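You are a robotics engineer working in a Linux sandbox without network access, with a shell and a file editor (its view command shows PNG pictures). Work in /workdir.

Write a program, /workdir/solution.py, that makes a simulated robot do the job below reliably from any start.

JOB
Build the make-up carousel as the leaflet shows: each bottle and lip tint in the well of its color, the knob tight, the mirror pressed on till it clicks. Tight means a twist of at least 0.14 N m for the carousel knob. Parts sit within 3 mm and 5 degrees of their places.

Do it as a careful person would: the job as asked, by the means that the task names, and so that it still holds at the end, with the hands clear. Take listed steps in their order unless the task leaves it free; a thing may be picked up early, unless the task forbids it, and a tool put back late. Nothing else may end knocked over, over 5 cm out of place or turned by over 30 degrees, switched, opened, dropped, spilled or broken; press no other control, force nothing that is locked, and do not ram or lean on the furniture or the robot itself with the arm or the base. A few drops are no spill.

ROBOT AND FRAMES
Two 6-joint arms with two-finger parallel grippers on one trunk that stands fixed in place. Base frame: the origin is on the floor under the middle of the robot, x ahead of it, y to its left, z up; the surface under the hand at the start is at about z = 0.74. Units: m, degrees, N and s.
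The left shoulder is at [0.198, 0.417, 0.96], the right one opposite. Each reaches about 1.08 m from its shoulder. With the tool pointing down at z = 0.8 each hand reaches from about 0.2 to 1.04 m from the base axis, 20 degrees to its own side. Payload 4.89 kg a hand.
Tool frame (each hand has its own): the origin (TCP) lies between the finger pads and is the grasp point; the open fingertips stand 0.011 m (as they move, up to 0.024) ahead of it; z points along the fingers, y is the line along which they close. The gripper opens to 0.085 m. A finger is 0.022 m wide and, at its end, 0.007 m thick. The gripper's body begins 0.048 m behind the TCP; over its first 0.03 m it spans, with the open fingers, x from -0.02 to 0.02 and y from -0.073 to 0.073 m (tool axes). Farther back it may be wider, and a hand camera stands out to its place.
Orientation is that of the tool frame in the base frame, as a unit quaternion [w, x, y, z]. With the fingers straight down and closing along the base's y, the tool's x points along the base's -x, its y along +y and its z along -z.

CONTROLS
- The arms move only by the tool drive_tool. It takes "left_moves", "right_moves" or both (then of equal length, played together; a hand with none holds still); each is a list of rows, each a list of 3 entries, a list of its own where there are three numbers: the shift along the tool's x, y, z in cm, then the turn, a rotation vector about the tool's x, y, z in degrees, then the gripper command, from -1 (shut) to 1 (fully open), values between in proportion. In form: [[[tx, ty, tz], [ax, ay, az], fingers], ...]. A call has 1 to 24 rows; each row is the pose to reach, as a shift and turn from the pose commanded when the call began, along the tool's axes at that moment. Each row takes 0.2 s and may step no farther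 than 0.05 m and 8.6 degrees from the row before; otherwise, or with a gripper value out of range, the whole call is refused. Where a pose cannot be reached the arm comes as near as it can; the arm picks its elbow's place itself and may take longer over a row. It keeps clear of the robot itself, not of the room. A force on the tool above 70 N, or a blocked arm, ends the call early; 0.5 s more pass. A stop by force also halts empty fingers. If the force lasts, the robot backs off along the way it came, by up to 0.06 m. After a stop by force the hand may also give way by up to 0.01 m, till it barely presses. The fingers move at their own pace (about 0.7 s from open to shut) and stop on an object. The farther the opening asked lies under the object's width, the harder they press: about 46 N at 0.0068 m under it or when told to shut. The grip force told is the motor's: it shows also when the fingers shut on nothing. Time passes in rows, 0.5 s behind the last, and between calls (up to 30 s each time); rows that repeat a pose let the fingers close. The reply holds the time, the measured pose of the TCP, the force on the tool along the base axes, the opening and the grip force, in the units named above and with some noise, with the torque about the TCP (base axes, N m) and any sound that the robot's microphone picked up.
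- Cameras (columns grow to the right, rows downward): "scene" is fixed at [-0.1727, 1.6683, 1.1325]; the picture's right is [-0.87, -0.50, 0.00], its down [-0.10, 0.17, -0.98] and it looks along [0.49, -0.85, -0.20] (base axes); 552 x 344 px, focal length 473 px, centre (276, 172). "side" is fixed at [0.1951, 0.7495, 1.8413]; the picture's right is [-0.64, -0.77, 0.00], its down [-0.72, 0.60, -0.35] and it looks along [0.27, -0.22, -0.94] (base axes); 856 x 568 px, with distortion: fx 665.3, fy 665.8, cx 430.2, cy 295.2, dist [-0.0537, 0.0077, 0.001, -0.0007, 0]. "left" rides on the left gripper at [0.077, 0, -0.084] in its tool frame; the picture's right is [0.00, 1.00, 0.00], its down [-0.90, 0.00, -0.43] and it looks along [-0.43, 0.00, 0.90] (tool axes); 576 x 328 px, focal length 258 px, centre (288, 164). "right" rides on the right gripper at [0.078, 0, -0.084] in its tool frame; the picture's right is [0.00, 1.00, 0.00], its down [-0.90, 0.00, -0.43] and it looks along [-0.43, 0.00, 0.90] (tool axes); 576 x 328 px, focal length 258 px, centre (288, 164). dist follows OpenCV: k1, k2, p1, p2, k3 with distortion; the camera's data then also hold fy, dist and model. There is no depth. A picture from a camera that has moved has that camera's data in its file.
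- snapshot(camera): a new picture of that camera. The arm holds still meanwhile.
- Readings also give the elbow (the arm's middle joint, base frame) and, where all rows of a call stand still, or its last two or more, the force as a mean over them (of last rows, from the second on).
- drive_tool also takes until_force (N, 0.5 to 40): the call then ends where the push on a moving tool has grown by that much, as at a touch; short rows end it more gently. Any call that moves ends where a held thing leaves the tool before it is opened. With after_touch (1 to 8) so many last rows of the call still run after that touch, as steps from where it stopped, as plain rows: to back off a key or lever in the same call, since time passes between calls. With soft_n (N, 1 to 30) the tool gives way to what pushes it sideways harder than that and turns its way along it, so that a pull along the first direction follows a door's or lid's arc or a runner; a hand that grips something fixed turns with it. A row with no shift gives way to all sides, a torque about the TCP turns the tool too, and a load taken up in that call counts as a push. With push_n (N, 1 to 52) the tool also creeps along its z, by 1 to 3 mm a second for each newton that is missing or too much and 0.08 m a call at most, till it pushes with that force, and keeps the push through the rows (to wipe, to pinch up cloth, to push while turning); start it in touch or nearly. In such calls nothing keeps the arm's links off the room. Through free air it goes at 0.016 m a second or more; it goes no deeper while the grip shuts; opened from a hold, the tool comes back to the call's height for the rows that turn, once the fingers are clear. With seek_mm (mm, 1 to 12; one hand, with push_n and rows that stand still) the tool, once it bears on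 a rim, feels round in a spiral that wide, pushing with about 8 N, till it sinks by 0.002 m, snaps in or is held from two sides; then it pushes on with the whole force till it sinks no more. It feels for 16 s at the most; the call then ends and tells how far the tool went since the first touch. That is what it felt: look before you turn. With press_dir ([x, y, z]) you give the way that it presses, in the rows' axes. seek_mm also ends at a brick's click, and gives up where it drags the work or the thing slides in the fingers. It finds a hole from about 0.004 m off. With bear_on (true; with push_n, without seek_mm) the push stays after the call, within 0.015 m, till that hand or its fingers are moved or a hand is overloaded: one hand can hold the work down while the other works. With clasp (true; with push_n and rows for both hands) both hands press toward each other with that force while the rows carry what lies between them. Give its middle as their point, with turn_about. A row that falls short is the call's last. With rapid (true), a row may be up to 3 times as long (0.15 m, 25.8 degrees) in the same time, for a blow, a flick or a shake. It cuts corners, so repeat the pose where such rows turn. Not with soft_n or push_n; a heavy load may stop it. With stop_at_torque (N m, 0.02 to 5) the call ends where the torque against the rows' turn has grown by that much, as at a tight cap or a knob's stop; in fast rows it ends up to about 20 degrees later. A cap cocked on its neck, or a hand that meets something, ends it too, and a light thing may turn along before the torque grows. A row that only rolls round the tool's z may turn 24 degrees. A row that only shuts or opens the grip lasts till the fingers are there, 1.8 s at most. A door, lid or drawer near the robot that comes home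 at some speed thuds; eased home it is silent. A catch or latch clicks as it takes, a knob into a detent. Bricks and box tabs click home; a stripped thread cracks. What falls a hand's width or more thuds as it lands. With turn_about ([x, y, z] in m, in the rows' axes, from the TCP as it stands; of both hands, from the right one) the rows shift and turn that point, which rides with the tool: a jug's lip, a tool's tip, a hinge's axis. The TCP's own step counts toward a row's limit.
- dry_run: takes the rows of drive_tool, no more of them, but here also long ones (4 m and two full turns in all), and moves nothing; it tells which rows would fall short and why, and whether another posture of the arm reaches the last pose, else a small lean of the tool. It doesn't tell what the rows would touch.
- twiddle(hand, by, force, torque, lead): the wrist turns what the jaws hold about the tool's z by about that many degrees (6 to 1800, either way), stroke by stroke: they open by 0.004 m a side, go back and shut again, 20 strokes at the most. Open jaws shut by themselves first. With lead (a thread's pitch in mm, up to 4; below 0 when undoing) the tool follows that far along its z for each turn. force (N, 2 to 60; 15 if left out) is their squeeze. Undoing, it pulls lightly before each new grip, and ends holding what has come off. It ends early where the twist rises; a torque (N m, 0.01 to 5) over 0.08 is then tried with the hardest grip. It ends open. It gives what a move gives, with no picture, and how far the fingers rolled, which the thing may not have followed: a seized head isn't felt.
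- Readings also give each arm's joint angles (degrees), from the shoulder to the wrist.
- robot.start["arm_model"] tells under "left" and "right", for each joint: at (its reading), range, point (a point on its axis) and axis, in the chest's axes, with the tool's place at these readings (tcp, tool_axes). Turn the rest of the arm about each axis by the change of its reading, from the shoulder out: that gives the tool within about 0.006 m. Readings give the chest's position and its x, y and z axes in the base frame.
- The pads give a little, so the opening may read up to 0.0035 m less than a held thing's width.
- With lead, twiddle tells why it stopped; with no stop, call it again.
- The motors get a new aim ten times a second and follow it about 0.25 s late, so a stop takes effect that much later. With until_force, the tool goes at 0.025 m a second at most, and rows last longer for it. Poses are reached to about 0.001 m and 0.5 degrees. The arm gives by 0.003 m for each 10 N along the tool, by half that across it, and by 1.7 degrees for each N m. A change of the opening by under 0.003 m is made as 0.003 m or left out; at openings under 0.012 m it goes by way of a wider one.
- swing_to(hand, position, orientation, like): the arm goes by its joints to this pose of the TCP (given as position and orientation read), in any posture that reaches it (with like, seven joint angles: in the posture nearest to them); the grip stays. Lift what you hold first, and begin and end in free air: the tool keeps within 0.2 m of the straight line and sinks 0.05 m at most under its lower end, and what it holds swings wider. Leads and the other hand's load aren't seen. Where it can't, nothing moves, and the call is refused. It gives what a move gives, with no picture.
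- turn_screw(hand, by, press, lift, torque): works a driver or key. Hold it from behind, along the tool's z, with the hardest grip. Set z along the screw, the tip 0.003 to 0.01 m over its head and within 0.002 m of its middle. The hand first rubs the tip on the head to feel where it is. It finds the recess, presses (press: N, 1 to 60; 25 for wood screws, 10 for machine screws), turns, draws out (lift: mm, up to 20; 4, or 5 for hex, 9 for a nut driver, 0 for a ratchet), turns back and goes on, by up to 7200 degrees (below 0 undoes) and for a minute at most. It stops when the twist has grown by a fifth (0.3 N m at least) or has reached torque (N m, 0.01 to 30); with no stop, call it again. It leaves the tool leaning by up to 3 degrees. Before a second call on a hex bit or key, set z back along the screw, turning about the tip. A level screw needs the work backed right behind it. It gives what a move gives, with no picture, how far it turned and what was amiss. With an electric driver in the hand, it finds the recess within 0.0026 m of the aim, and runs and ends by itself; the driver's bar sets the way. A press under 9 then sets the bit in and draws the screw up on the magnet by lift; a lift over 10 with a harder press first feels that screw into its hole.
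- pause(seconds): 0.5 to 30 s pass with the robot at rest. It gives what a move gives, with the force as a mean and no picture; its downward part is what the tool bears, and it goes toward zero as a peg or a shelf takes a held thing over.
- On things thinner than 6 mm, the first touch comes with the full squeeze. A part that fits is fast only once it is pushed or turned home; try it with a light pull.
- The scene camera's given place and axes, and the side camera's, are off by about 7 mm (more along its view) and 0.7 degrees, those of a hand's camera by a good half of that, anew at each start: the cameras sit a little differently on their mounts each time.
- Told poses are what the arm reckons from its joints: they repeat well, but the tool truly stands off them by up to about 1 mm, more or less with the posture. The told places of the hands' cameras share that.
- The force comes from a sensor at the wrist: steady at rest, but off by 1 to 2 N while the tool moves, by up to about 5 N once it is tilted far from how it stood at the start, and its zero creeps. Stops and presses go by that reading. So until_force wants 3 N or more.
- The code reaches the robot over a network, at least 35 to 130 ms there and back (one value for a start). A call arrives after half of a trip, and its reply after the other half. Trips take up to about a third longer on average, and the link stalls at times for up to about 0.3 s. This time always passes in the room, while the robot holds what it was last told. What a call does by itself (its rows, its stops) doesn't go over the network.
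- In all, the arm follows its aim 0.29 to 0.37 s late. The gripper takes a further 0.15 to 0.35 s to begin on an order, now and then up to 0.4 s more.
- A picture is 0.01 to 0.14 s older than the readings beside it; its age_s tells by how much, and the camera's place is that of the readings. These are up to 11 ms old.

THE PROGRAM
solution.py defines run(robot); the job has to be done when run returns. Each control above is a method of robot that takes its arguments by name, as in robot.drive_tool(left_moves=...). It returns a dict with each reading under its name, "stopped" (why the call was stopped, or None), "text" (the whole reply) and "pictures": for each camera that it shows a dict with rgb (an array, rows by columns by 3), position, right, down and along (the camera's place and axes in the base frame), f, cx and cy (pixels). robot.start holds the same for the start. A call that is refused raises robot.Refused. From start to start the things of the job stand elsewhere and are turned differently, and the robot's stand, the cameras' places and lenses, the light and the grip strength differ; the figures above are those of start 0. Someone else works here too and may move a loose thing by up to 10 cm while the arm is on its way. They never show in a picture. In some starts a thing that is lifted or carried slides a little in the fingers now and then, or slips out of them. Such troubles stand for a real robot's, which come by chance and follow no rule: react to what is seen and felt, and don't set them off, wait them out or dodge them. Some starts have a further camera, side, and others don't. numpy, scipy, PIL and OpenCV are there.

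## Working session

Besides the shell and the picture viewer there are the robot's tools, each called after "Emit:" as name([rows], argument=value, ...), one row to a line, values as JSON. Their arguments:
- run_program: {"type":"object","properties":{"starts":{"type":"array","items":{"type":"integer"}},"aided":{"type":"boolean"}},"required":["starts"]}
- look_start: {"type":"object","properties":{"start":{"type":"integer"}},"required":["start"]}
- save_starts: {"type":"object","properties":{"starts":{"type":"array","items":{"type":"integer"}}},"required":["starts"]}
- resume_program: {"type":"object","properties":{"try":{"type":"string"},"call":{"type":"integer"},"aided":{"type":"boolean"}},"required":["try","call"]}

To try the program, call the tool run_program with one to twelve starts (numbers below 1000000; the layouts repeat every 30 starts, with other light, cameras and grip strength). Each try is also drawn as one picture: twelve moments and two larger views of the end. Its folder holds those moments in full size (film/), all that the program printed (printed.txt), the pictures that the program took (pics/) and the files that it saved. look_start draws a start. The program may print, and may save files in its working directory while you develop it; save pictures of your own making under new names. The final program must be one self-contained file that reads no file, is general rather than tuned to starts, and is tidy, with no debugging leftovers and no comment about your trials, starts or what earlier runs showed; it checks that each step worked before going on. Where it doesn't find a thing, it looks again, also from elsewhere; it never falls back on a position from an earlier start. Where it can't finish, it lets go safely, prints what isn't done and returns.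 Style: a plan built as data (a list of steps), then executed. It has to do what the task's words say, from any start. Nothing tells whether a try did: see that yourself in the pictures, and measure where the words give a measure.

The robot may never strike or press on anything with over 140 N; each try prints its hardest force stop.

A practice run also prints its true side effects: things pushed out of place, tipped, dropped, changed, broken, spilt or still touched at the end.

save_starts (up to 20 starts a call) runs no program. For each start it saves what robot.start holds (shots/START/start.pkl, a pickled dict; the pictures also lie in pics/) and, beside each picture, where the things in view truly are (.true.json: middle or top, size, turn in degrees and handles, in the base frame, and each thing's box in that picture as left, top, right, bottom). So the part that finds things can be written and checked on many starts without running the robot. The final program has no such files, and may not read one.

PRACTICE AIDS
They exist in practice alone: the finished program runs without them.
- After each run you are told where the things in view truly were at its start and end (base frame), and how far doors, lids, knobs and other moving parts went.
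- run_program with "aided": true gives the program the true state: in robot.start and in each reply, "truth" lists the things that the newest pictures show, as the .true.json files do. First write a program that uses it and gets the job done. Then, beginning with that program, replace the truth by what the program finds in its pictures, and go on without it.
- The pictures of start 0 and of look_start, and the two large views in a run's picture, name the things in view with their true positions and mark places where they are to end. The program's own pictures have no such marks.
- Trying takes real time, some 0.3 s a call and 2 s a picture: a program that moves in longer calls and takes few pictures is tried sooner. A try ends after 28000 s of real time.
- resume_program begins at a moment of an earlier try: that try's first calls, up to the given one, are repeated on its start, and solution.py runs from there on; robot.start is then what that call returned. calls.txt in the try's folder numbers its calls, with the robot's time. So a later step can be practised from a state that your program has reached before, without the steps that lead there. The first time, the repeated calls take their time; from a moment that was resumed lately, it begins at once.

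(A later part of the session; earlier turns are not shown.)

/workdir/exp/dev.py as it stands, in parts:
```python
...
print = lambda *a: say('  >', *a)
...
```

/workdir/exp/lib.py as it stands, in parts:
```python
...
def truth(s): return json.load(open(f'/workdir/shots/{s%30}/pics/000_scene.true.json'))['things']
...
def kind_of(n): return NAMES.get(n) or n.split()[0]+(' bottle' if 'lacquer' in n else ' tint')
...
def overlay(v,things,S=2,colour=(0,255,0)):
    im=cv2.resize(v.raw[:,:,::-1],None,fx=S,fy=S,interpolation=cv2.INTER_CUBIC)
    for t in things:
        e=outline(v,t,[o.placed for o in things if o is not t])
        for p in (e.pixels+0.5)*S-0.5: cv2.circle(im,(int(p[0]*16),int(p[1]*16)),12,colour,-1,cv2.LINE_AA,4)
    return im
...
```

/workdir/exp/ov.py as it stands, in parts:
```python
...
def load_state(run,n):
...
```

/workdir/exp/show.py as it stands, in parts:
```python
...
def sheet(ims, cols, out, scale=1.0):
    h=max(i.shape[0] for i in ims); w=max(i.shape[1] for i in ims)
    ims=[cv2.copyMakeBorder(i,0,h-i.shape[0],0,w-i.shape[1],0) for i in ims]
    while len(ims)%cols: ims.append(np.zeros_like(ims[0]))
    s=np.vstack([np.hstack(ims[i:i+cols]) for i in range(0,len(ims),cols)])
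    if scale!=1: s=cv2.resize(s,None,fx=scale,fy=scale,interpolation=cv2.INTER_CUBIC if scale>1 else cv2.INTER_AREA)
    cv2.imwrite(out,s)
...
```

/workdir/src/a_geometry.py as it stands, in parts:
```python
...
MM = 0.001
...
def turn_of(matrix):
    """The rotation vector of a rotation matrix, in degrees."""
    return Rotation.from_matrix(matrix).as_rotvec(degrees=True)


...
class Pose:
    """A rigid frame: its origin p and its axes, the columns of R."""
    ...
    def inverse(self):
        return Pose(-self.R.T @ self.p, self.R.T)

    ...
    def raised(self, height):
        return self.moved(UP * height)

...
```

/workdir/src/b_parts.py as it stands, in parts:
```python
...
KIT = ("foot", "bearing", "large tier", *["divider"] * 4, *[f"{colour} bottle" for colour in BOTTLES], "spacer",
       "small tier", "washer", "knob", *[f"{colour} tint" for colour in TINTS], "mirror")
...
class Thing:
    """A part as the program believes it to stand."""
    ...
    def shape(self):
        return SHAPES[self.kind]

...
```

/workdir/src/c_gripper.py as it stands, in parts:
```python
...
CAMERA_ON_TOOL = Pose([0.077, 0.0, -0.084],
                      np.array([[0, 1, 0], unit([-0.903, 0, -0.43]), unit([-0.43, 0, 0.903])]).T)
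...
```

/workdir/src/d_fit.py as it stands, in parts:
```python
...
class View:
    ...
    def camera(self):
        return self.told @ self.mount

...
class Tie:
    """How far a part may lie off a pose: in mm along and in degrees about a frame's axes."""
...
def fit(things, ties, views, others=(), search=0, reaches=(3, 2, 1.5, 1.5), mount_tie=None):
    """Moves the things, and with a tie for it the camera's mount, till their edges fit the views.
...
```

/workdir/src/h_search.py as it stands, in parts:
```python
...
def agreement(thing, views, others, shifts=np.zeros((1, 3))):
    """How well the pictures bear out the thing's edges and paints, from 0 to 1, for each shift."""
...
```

Emit:
resume_program(try="010_start1", call=58, aided=true)

```text
start 1: the program ran to its end; ended at 173 s after 55 calls; force stops 0; side effects: none; picture: runs/017_start1/film.png
truly, at the start (base frame, m): carousel foot middle [0.774, 0.16, 0.829], turned -135.0 degrees; turntable bearing middle [0.735, 0.388, 0.752], turned -163.0 degrees; large carousel tier middle [0.95, 0.315, 0.765], turned -135.0 degrees; carousel divider middle [0.509, -0.064, 0.773], turned -135.0 degrees; carousel divider middle [0.535, -0.089, 0.773], turned -135.0 degrees; carousel divider middle [0.56, -0.115, 0.773], turned -135.0 degrees; carousel divider middle [0.585, -0.14, 0.773], turned -135.0 degrees; red nail lacquer middle [0.675, 0.244, 0.779], turned 154.0 degrees; teal nail lacquer middle [0.887, 0.516, 0.779], turned 167.0 degrees; yellow nail lacquer middle [0.716, 0.283, 0.779], turned -133.0 degrees; blue nail lacquer middle [0.876, 0.439, 0.779], turned -135.0 degrees; carousel spacer middle [0.561, 0.006, 0.771], turned -160.0 degrees; small carousel tier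 middle [0.682, -0.003, 0.767], turned -135.0 degrees; pink lip tint middle [0.387, 0.017, 0.781], turned 138.0 degrees; orange lip tint middle [0.615, 0.273, 0.781], turned 146.0 degrees; purple lip tint middle [0.438, 0.074, 0.781], turned -111.0 degrees
truly, at the end (base frame, m): carousel foot middle [0.774, 0.16, 0.829], turned -135.0 degrees; turntable bearing middle [0.774, 0.16, 0.772], turned 167.0 degrees; large carousel tier middle [0.952, 0.316, 0.765], turned -138.0 degrees; carousel divider middle [0.509, -0.064, 0.773], turned -135.0 degrees; carousel divider middle [0.535, -0.089, 0.773], turned -135.0 degrees; carousel divider middle [0.56, -0.115, 0.773], turned -135.0 degrees; carousel divider middle [0.586, -0.14, 0.773], turned -135.0 degrees; red nail lacquer middle [0.675, 0.244, 0.779], turned 154.0 degrees; teal nail lacquer middle [0.887, 0.516, 0.779], turned 167.0 degrees; yellow nail lacquer middle [0.716, 0.283, 0.779], turned -133.0 degrees; blue nail lacquer middle [0.876, 0.439, 0.779], turned -135.0 degrees; carousel spacer middle [0.561, 0.006, 0.771], turned -160.0 degrees; small carousel tier middle [0.682, -0.003, 0.767], turned -135.0 degrees; pink lip tint middle [0.388, 0.017, 0.781], turned 138.0 degrees; orange lip tint middle [0.615, 0.273, 0.781], turned 146.0 degrees; purple lip tint middle [0.438, 0.074, 0.781], turned -110.0 degrees
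EXC pped in row 4 (left hand): the held thing left the tool; the commanded pose is now the measured one
```

```bash
cd /workdir && ./lg | head -100
```

```text
seen bearing 0.82 [0.02,-0.26,-0.27] [0,0,0] t0
take #68 bearing left c39 lean 38 world 38/38 tip [-6.0,3.0,8.0] gap 6
seen bearing 0.79 [0.07,-0.18,0.11] [0,0,0] t0
#73 uf7.0 z=773.6 F=[1.9,1.2,-0.5] w=59.2 | 
seen bearing 0.72 [0.11,0.08,-0.35] [0,0,0] t0
load 0.75 [-0.49,-0.05,-0.33] [0,0.2,0] w48.0
load 0.49 [0.4,-0.43,0.26] [0,0.2,0] w48.0
host foot 0.84 [0,0.04,0.03] [0.2,0,0.2]
load 0.56 [-0.06,-0.25,-0.05] [0,0.1,0] w48.0
host foot 0.88 [-0.04,-0.07,0.17] [0.1,0,0.1]
#86 uf3.5 z=927.3 F=[1.9,1.4,-0.7] w=48.0 | 
#87 uf5.0 z=919.3 F=[1.3,0.8,0.6] w=48.0 | r 4: TOUCH
#88 uf3.5 z=919.3 F=[1.6,0.8,0.5] w=48.0 | r 4: TOUCH
#89 { z=880.0 F=[-0.2,1.8,20.0] w=48.0 | 
#90 { z=830.1 F=[2.1,0.2,20.0] w=48.0 | 
#91 { z=791.8 F=[1.7,0.6,23.1] w=48.0 | 
#92 { z=791.3 F=[1.3,0.6,30.0] w=48.0 | 
#93 { z=791.3 F=[0.7,0.9,35.7] w=48.0 | 
#94 { z=790.9 F=[-0.5,1.3,41.5] w=48.0 | 
#95 { z=790.9 F=[-0.8,1.3,45.4] w=48.0 | 
#96 { z=790.9 F=[-2.1,1.6,51.1] w=48.0 | 
#97 { z=790.8 F=[-2.5,1.7,56.7] w=48.0 | 
#98 uf6.0 z=790.9 F=[0.9,-1.1,2.9] w=48.0 | r 4: TOUCH
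> bearing left 1.6
CP 1 call 101 t=154 cpu=7 pic=8 large tier
take #101 large tier left c16 lean -30 world 30/30 tip [4.0,6.0,22.0] gap 6
seen large tier 0.68 [-0.86,-0.26,1.2] [0.1,-0.1,-0.1] t0
#106 uf7.0 z=791.5 F=[-0.1,-0.1,1.1] w=36.7 | 
seen large tier 0.55 [2.09,-1.17,0.33] [0,0,0] t0
load 0.45 [-2.26,0.66,-1.45] [-0.1,-0.6,0.1] w24.9
#113 { z=929.1 F=[0,0,0.5] w=0 | r 4: the held thing left the tool; the commanded pose is now the measured one
! perform the left arm fell short: r 4 (left hand): the held thing left the tool; the commanded pose is now the measured one
^^^^^^^^^^^^^^^^^^^^^^^^^^^^^^^
File "solution.py",line 1035,in travel
self.follow(path)
~~~~~~~~~~~^^^^^^
File "solution.py",line 921,in follow
raise Setback(f"the {self.side} arm fell short: {reply['stopped'] or 'out of reach'}")
<run_path>.Setback: the left arm fell short: r 4 (left hand): the held thing left the tool; the commanded pose is now the measured one

END t=173 cpu=12
```

```bash
cd /workdir/exp && python3 ov.py 017 "[9,10,11]" 1 1.5; sed -n '/^10[5-9]/p;/^11/p' ../runs/017_start1/calls.txt | tr '\n' ';'
```

```text
11 14.2 s drive_tool;105 164.2 s drive_tool;106 167.3 s drive_tool;107 167.3 s snapshot;108 168.7 s drive_tool;109 170.0 s drive_tool;110 171.5 s drive_tool;111 171.6 s snapshot;112 171.9 s dry_run;113 173.2 s drive_tool;
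```

View /workdir/pics/a.png

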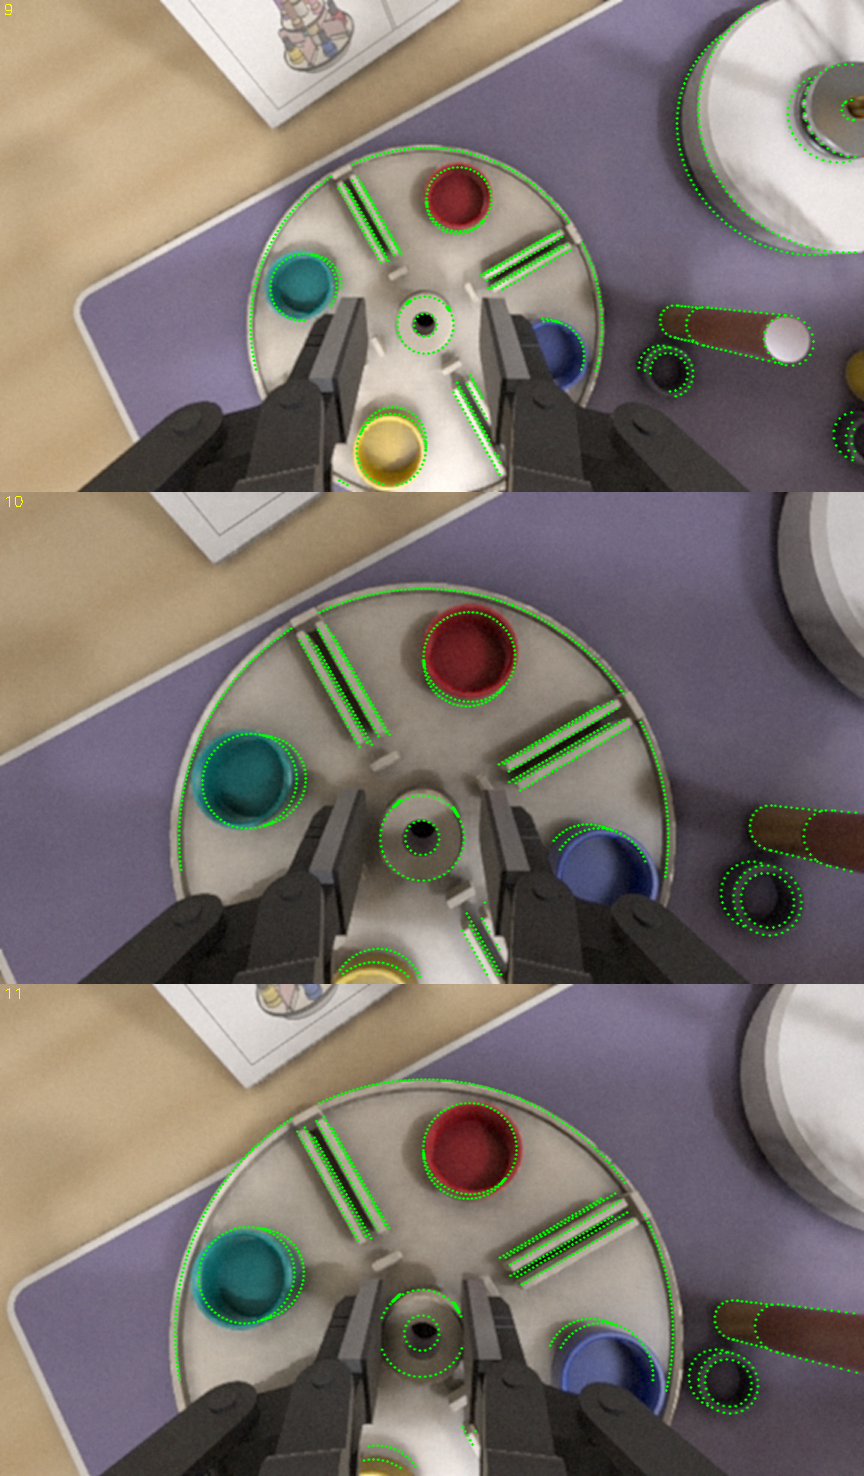

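```bash
cd /workdir/exp && cat > q.py <<'E'
from ov import *
v,T,S=load_state('017_start1',9); print('mount',(v.mount.p*1e3).round(1),turn_of(v.mount.R).round(2),'f',v.focal)
tr={kind_of(t['name']):t for t in truth(1)}
v0,T0,S0=load_state('017_start1',1)
for t in T0:
    if t.kind in tr and t.kind!='divider': print(t.kind,'%.2f'%t.score,((t.middle-tr[t.kind]['centre'])*1e3).round(1),end='; ')
print()
for n in (1,2,3,4,7,9,10):
    v,T,S=load_state('017_start1',n); m0=Pose(v.mount.p,v.mount.R); c0=v.camera
    T=[t for t in T0 if t.kind in KIT and not t.shape.shiny]; P=[t.pose for t in T]
    fit(T,[Tie(t.pose,[.01]*3,[.01]*3) for t in T],[v],search=8,reaches=(4,3,2,2,1.5,1.5),mount_tie=Tie(m0,[5]*3,[.3]*3))
    print(n,'cam shift world',((v.camera.p-c0.p)*1e3).round(1),'turn',turn_of(v.camera.R@c0.R.T).round(2),'told-tool',(((v.tool@CAMERA_ON_TOOL).inverse@v.told).p*1e3).round(2))
E
python3 q.py
```

```text
mount [ 2.5 -0.2  3.9] [ 0.37 -0.07 -0.13] f 257.5
foot 0.77 [-1.2 -0.8 -0.7]; large tier 0.77 [-0.6 -0.5  0.5]; small tier 0.77 [-1.1 -0.1  0. ]; blue bottle 0.84 [-0.2 -0.7 -0.5]; teal bottle 0.83 [-0.5 -0.7 -0.1]; bearing 0.83 [-0.4 -0.4  0.1]; purple tint 0.82 [-1.2  0.2  0.2]; pink tint 0.81 [-0.3 -0.  -0.6]; spacer 0.80 [-0.3 -0.6  0.3]; orange tint 0.79 [-0.4 -0.3 -0.1]; yellow bottle 0.76 [-0.9 -0.7  0.1]; red bottle 0.73 [-0.1 -0.5  0.3]; 
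1 cam shift world [-0.   0.1  0.5] turn [-0.26 -0.07  0.11] told-tool [ 0.11  0.07 -0.23]
2 cam shift world [ 0.2 -0.7  0.3] turn [ 0.08  0.04 -0.03] told-tool [ 0.33  0.12 -0.37]
3 cam shift world [-0.9 -0.2 -0.2] turn [-0.01 -0.13  0.12] told-tool [ 0.39  0.23 -0.73]
4 cam shift world [-0.2 -0.4  0.1] turn [-0.24  0.01  0.21] told-tool [ 0.32  0.27 -0.44]
7 cam shift world [-0.  -0.1  0.5] turn [0.02 0.07 0.04] told-tool [ 0.27  0.04 -0.38]
9 cam shift world [ 1.2  1.  -1.9] turn [-0.18  0.58  0.1 ] told-tool [ 0.51 -0.15 -0.3 ]
10 cam shift world [-0.2  0.5  1.6] turn [-0.36  0.11 -0.04] told-tool [ 0.16  0.19 -0.31]
```

```bash
cd /workdir/exp && cat > q.py <<'E'
from ov import *
ims=[]
for n in (9,10,11):
    v,T,S=load_state('017_start1',n); t=[t for t in T if t.kind=='large tier'][0]; p0=t.pose
    best=None
    for dz in (0,2,4,6):
        c=Thing(t.kind,p0.raised(dz*MM))
        fit([c],[Tie(p0,[10]*3,[3,3,5])],[v],search=6,reaches=(4,3,2,2,1.5,1.5)); c.score=agreement(c,[v],[])[0]
        if best is None or c.score>best.score: best=c
    print(n,'%.2f'%best.score,(best.pose.p*1e3).round(1),turn_of(best.pose.R@p0.R.T).round(2),'tool',(v.tool.p*1e3).round(1),'cam',(v.camera.p*1e3).round(1))
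    v.raw=(255*(v.raw/255.)**0.8).astype(np.uint8)
    if n==10: ims.append(overlay(v,[best],3)[150:,300:1400])
sheet(ims,1,'/workdir/pics/a.png')
E
python3 q.py
```

```text
9 0.89 [950.  314.1 752.2] [0.41 0.26 0.02] tool [948.  319.4 850. ] cam [951.7 294.9 957.8]
10 0.79 [949.9 314.3 751.8] [ 0.46  0.16 -0.1 ] tool [948.1 319.2 791.5] cam [952.3 294.3 899.1]
11 0.00 [951.9 312.8 771.8] [-0.14  0.62  0.16] tool [950.3 316.9 813.6] cam [952.9 292.3 921.7]
```

View /workdir/pics/a.png

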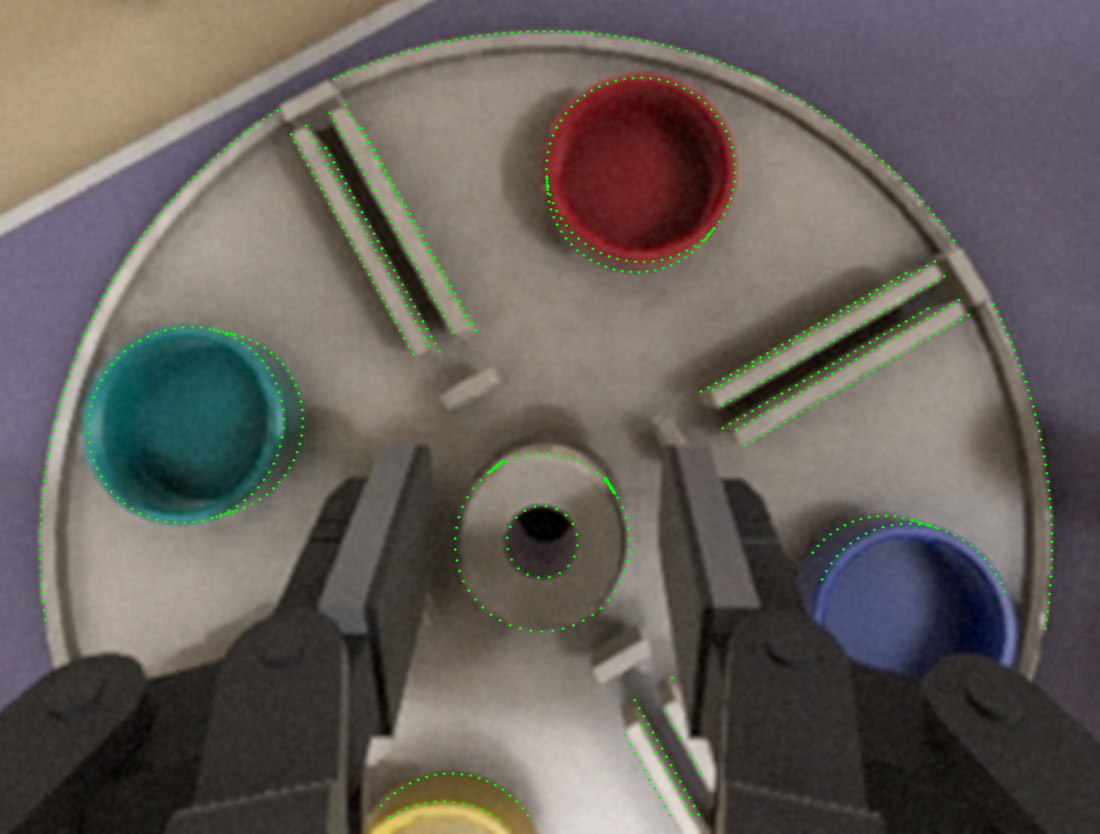

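```bash
cd /workdir && ls && wc -l src/*.py && cat src/a_geometry.py src/b_parts.py
```

```text
__pycache__
build.sh
dev.json
exp
lg
old
pics
runs
shots
solution.py
src
start0
  204 src/a_geometry.py
  118 src/b_parts.py
  112 src/c_gripper.py
  315 src/d_fit.py
  100 src/f_scene.py
  207 src/g_hand.py
  251 src/h_search.py
  206 src/i_grasp.py
  161 src/j_look.py
  205 src/k_work.py
   25 src/l_plan.py
 1904 total
import functools
import itertools
import math
from dataclasses import dataclass, field, replace

import cv2
import numpy as np
from scipy import ndimage
from scipy.spatial import KDTree
from scipy.spatial.transform import Rotation

# ---------------------------------------------------------------------------
# Frames and solids
# ---------------------------------------------------------------------------

MM = 0.001
UP = np.array([0.0, 0.0, 1.0])
BOX_CORNERS = np.array(list(itertools.product((-1.0, 1.0), repeat=3)))
RIM_POINTS = np.array([[np.cos(a), np.sin(a), z] for a in np.arange(20) * np.pi / 10 for z in (-1, 1)])


def unit(vector):
    vector = np.asarray(vector, float)
    return vector / (np.linalg.norm(vector, axis=-1, keepdims=True) + 1e-12)


def turn(x=0.0, y=0.0, z=0.0):
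    """The rotation matrix of a rotation vector in degrees."""
    return cv2.Rodrigues(np.radians([float(x), float(y), float(z)]))[0]


def turn_of(matrix):
    """The rotation vector of a rotation matrix, in degrees."""
    return Rotation.from_matrix(matrix).as_rotvec(degrees=True)


def turn_onto(source, target):
    """The shortest rotation that takes one direction to another."""
    return Rotation.align_vectors([target], [source])[0].as_matrix()


def angle_between(a, b):
    return float(np.degrees(np.arccos(np.clip(unit(a) @ unit(b), -1.0, 1.0))))


def bearing_of(vector):
    return float(np.degrees(np.arctan2(vector[1], vector[0])))


def toward(degrees):
    return np.array([np.cos(np.radians(degrees)), np.sin(np.radians(degrees)), 0.0])


def wrap(degrees, period=360.0):
    return (degrees + period / 2) % period - period / 2


def flat_distance(a, b):
    return float(np.hypot(a[0] - b[0], a[1] - b[1]))


class Pose:
    """A rigid frame: its origin p and its axes, the columns of R."""

    def __init__(self, p=(0.0, 0.0, 0.0), R=None):
        self.p = np.array(p, float)
        self.R = np.eye(3) if R is None else np.array(R, float)

    def __matmul__(self, other):
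        if isinstance(other, Pose):
            return Pose(self.p + self.R @ other.p, self.R @ other.R)
        return np.asarray(other, float) @ self.R.T + self.p

    @property
    def inverse(self):
        return Pose(-self.R.T @ self.p, self.R.T)

    @property
    def axis(self):
        return self.R[:, 2]

    @property
    def tilt(self):
        return angle_between(self.axis, UP)

    def moved(self, shift):
        return Pose(self.p + shift, self.R)

    def raised(self, height):
        return self.moved(UP * height)

    def turned(self, rotation, about):
        return Pose(about + rotation @ (self.p - about), rotation @ self.R)

    def blend(self, other, share):
        rotation = turn(*(turn_of(self.R.T @ other.R) * share))
        return Pose(self.p + (other.p - self.p) * share, self.R @ rotation)

    def gap(self, other):
        """Distance and angle to another frame."""
        return (float(np.linalg.norm(other.p - self.p)),
                float(np.linalg.norm(turn_of(self.R.T @ other.R))))


@dataclass
class Piece:
    """A cylinder about its z or a box, with its paint and the edges that show well."""
    pose: Pose
    half: np.ndarray
    round: bool
    paint: str = ""
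    edges: str = ""

    def corners(self, grow=0.0):
        """The corners of the box, or points round both rims of the cylinder."""
        return self.pose @ ((RIM_POINTS if self.round else BOX_CORNERS) * (self.half + grow))


def cylinder(radius, low, high, paint="", edges="", at=(0.0, 0.0), axes=None):
    """A cylinder in millimetres; edges names its top rim, bottom rim and sides (t, b, s)."""
    frame = Pose(np.array([*at, 0.0][:3]) * MM, axes)
    return Piece(frame @ Pose([0, 0, (low + high) / 2 * MM]),
                 np.array([radius, radius, (high - low) / 2]) * MM, True, paint, edges)


def box(xs, ys, zs, paint="", edges="", frame=None):
    """A box from three ranges in millimetres; edges names those along x, y and z."""
    spans = np.sort(np.array([xs, ys, zs], float)) * MM
    return Piece((frame or Pose()) @ Pose(spans.mean(1)), (spans[:, 1] - spans[:, 0]) / 2,
                 False, paint, edges)


class Solids:
    """Pieces, each in its place, laid out for ray casting and distance queries."""

    def __init__(self, *placed):
        poses = [pose @ piece.pose for pose, pieces in placed for piece in pieces]
        self.pieces = [piece for _, pieces in placed for piece in pieces]
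        self.p = np.array([pose.p for pose in poses]).reshape(-1, 3)
        self.R = np.array([pose.R for pose in poses]).reshape(-1, 3, 3)
        self.half = np.array([piece.half for piece in self.pieces]).reshape(-1, 3)
        self.round = np.array([piece.round for piece in self.pieces], bool)

    def corners(self):
        return np.vstack([Pose(p, R) @ piece.pose.inverse @ piece.corners()
                          for p, R, piece in zip(self.p, self.R, self.pieces)])

    def distance(self, points):
        """Signed distance of each point to the nearest piece."""
        local = np.abs((points[None] - self.p[:, None]) @ self.R)
        radial = np.hypot(local[self.round, :, 0], local[self.round, :, 1])
        local[self.round, :, 0], local[self.round, :, 1] = radial, 0.0
        out = local - self.half[:, None]
        outside = np.sqrt((np.maximum(out, 0.0) ** 2).sum(2))
        return (outside + np.minimum(out.max(2), 0.0)).min(0, initial=np.inf)

    def cast(self, origin, rays, grow=0.0):
        """Where each ray first meets a piece, in lengths of the ray, and which piece."""
        if not self.pieces:
            return np.full(len(rays), np.inf), np.zeros(len(rays), int)
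        half = np.maximum(self.half + grow, 1e-6)[:, None]
        start = (origin - self.p)[:, None] @ self.R
        way = rays[None] @ self.R + 1e-12
        ends = (-half - start) / way, (half - start) / way
        enter, leave = np.minimum(*ends), np.maximum(*ends)
        enter, leave = enter.max(2), leave.min(2)
        o, d = start[self.round, :, :2], way[self.round, :, :2]
        a, b = (d * d).sum(2), (o * d).sum(2)
        square = b * b - a * ((o * o).sum(2) - half[self.round, :, 0] ** 2)
        root = np.sqrt(np.maximum(square, 0.0))
        enter[self.round] = np.maximum(enter[self.round],
                                       np.where(square > 0, (-b - root) / a, np.inf))
        leave[self.round] = np.minimum(leave[self.round], (root - b) / a)
        depth = np.where((enter < leave) & (enter > 0), enter, np.inf)
        return depth.min(0), depth.argmin(0)

    def lowest(self, frame=Pose()):
        """The height of the lowest point, with the pieces given in that frame."""
        drop = np.abs(frame.R[2] @ self.R) * self.half
        across = np.where(self.round, np.hypot(drop[:, 0], drop[:, 1]), drop[:, 0] + drop[:, 1])
        return float(((frame @ self.p)[:, 2] - across - drop[:, 2]).min())


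def extent_of(pieces):
    """A radius about their frame's origin that holds all the pieces."""
    return max(math.hypot(*piece.pose.p) + math.hypot(*piece.half[piece.round:]) for piece in pieces)


def surface_points(pieces, spacing):
    """Points that cover the surfaces of the pieces."""
    clouds = []
    for piece in pieces:
        ticks = [np.linspace(-h, h, int(np.ceil(2 * h / spacing)) + 1) for h in piece.half]
        grid = np.stack(np.meshgrid(*ticks), -1).reshape(-1, 3)
        grid = grid[(np.abs(grid) >= piece.half - 1e-9).any(1)]
        if piece.round:
            square = np.abs(grid[:, :2]).max(1, keepdims=True)
            grid[:, :2] = unit(grid[:, :2]) * square
        clouds.append(piece.pose @ grid)
    cloud = np.vstack(clouds)
    return cloud[np.unique(np.round(cloud / (0.6 * spacing)), axis=0, return_index=True)[1]]


# ---------------------------------------------------------------------------
# The parts of the kit. Each frame stands in the middle of the part's underside.
# ---------------------------------------------------------------------------

BOTTLES = ("red", "teal", "yellow", "blue")
TINTS = ("pink", "orange", "purple", "brown")
KIT = ("foot", "bearing", "large tier", *["divider"] * 4, *[f"{colour} bottle" for colour in BOTTLES], "spacer",
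       "small tier", "washer", "knob", *[f"{colour} tint" for colour in TINTS], "mirror")
TABLE_LEVEL, TRAY_THICKNESS = 0.740, 0.008
PLATE = 5.2
SLOT_RADIUS = 57.0
MIRROR_RADIUS, MIRROR_CENTRE = 24.4, 41.0
WELLS = {colour: toward(45 + 90 * i)[:2] * 63.5 for i, colour in enumerate(BOTTLES)}
WELLS |= {colour: toward(90 * i)[:2] * 38.0 for i, colour in enumerate(TINTS)}


def bore(radius, level, at=(0.0, 0.0), paint=""):
    """The rim of a hole in a top face."""
    return cylinder(radius, level, level + 0.02, paint, "t", at)


def slot_pieces(index):
    frame = Pose(R=turn(z=90 * index))
    return [box((35, 81), (side * 2.35, side * 5.35), (PLATE, 16.5), "cream", "x", frame)
            for side in (-1, 1)] + [
        box((start, start + 3), (-5.3, 5.3), (PLATE, 15), "cream", "", frame)
        for start in (25.5, 85.6)]


def well_pieces(colours, radius, top):
    return [cylinder(radius, PLATE, top, colour, "tbs", WELLS[colour]) for colour in colours]


@dataclass
class Shape:
    """A kind of part.

    symmetry: the turn about its axis after which it looks the same, 0 for a round part.
    flips: either end may be up. tilts: the tilts at which it can rest.
    """
    pieces: list
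    height: float
    symmetry: float = 0.0
    flips: bool = False
    tilts: tuple = (0,)

    def __post_init__(self):
        self.cloud = surface_points(self.pieces, 4 * MM)
        self.middle = UP * self.height / 2
        self.radius = float(np.hypot(self.cloud[:, 0], self.cloud[:, 1]).max())
        self.shiny = {piece.paint for piece in self.pieces} <= {"gold", "steel", ""}
        self.extent = float(np.linalg.norm(self.cloud - self.middle, axis=1).max())

    def stances(self):
        """Its poses at rest, with its middle over the origin."""
        poses = [Pose(-turn(x=tilt) @ self.middle, turn(x=tilt)) for tilt in self.tilts]
        poses = [pose.raised(-Solids((pose, self.pieces)).lowest()) for pose in poses]
        return [Pose() if pose.tilt < 1 else pose for pose in poses]


SHAPES = {
    "foot": Shape([cylinder(70, 0, 17.4, "marble", "tb"), cylinder(4.7, 17.4, 148, "", "s"),
                   cylinder(3.9, 148, 160.3, "", "ts")], 0.1615),
    "bearing": Shape([cylinder(23.8, 0, 8.6, "steel", "tb"), bore(5.1, 8.6)], 0.009, 0, True, (0, 15)),
    "large tier": Shape([cylinder(91.5, 0, PLATE, "cream", "t"), cylinder(12.6, PLATE, 33.6, "cream", "ts"),
                         bore(5.1, 33.6), *well_pieces(BOTTLES, 16.6, 15.0),
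                         *[piece for i in range(4) for piece in slot_pieces(i)]], 0.034, 360),
    "divider": Shape([box((-28, 28), (-2, 2), (5, 45), "rose", "z"),
                      box((-23, 23), (-2, 2), (0, 50), "rose", "x")], 0.050, 180, True, (0, 90)),
    "spacer": Shape([cylinder(12.7, 0, 45.9, "gold", "tbs"), bore(6.7, 45.9)], 0.046, 0, True, (0, 90)),
    "small tier": Shape([cylinder(53.5, 0, PLATE, "cream", "t"), cylinder(12.8, PLATE, 37.7, "cream", "ts"),
                         bore(5.2, 37.7), *well_pieces(TINTS, 11.9, 16.0)], 0.038, 360),
    "washer": Shape([cylinder(12.8, 0, 1.5, "iron", "t"), bore(4.4, 1.5)], 0.0015, 0, True),
    "knob": Shape([cylinder(14.9, 0, 15.7, "gold", "tbs"), cylinder(12, 15.7, 19.2, "gold"),
                   cylinder(4.8, 19.2, 29.2, "gold", "ts"), bore(4.2, -0.02)], 0.0295, tilts=(0, 22, 90, 127)),
    "mirror": Shape([cylinder(9.4, 0, 13.3, "gold", "tbs"), cylinder(5, 13.3, 18, "gold"),
                     cylinder(MIRROR_RADIUS, -2.7, 2.7, "gold", "tb", (0, 0, MIRROR_CENTRE), turn(x=90))],
                    0.0655, 180, tilts=(97,)),
    "cup": Shape([cylinder(12.3, 0, 6, "shade", "tb"), bore(9.6, 6)], 0.006),
    "peg": Shape([cylinder(4.2, 0, 10, "shade", "tbs")], 0.010),
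    "pedestal": Shape([cylinder(8, 0, 8.8), cylinder(4.2, 8.8, 14.8, "", "t")], 0.015),
    "rack": Shape([box((-35, 35), (side * 2.4, side * 6.4), (0, 10)) for side in (-1, 1)], 0.010, 180),
}
SHAPES |= {f"{colour} bottle": Shape([cylinder(13.7, 1.5, 28, colour, "bs"), cylinder(11.5, 28, 33.6, colour),
                                      cylinder(7.85, 33.6, 61.3, "black", "tbs")], 0.062, tilts=(0, 90))
           for colour in BOTTLES}
SHAPES |= {f"{colour} tint": Shape([cylinder(8.5, 0, 22, "gold", "bs"), cylinder(9, 22, 65.4, colour, "tbs")],
                                   0.066, tilts=(0, 90))
           for colour in TINTS}

# Parts that come on a stand, with the height at which they rest on it.
STANDS = {"divider": ("rack", 0.0), "washer": ("pedestal", 8.8 * MM)}
SHAPES |= {f"{kind} on {stand}": Shape(
    [replace(piece, pose=piece.pose.raised(height)) for piece in SHAPES[kind].pieces] + SHAPES[stand].pieces,
    SHAPES[kind].height + height, SHAPES[kind].symmetry) for kind, (stand, height) in STANDS.items()}


@dataclass(eq=False)
class Thing:
    """A part as the program believes it to stand."""
    kind: str
    pose: Pose
    score: float = 0.0
    host: "Thing" = None

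    @property
    def shape(self):
        return SHAPES[self.kind]

    @property
    def placed(self):
        return self.pose, self.shape.pieces

    @property
    def middle(self):
        return self.pose @ self.shape.middle
```

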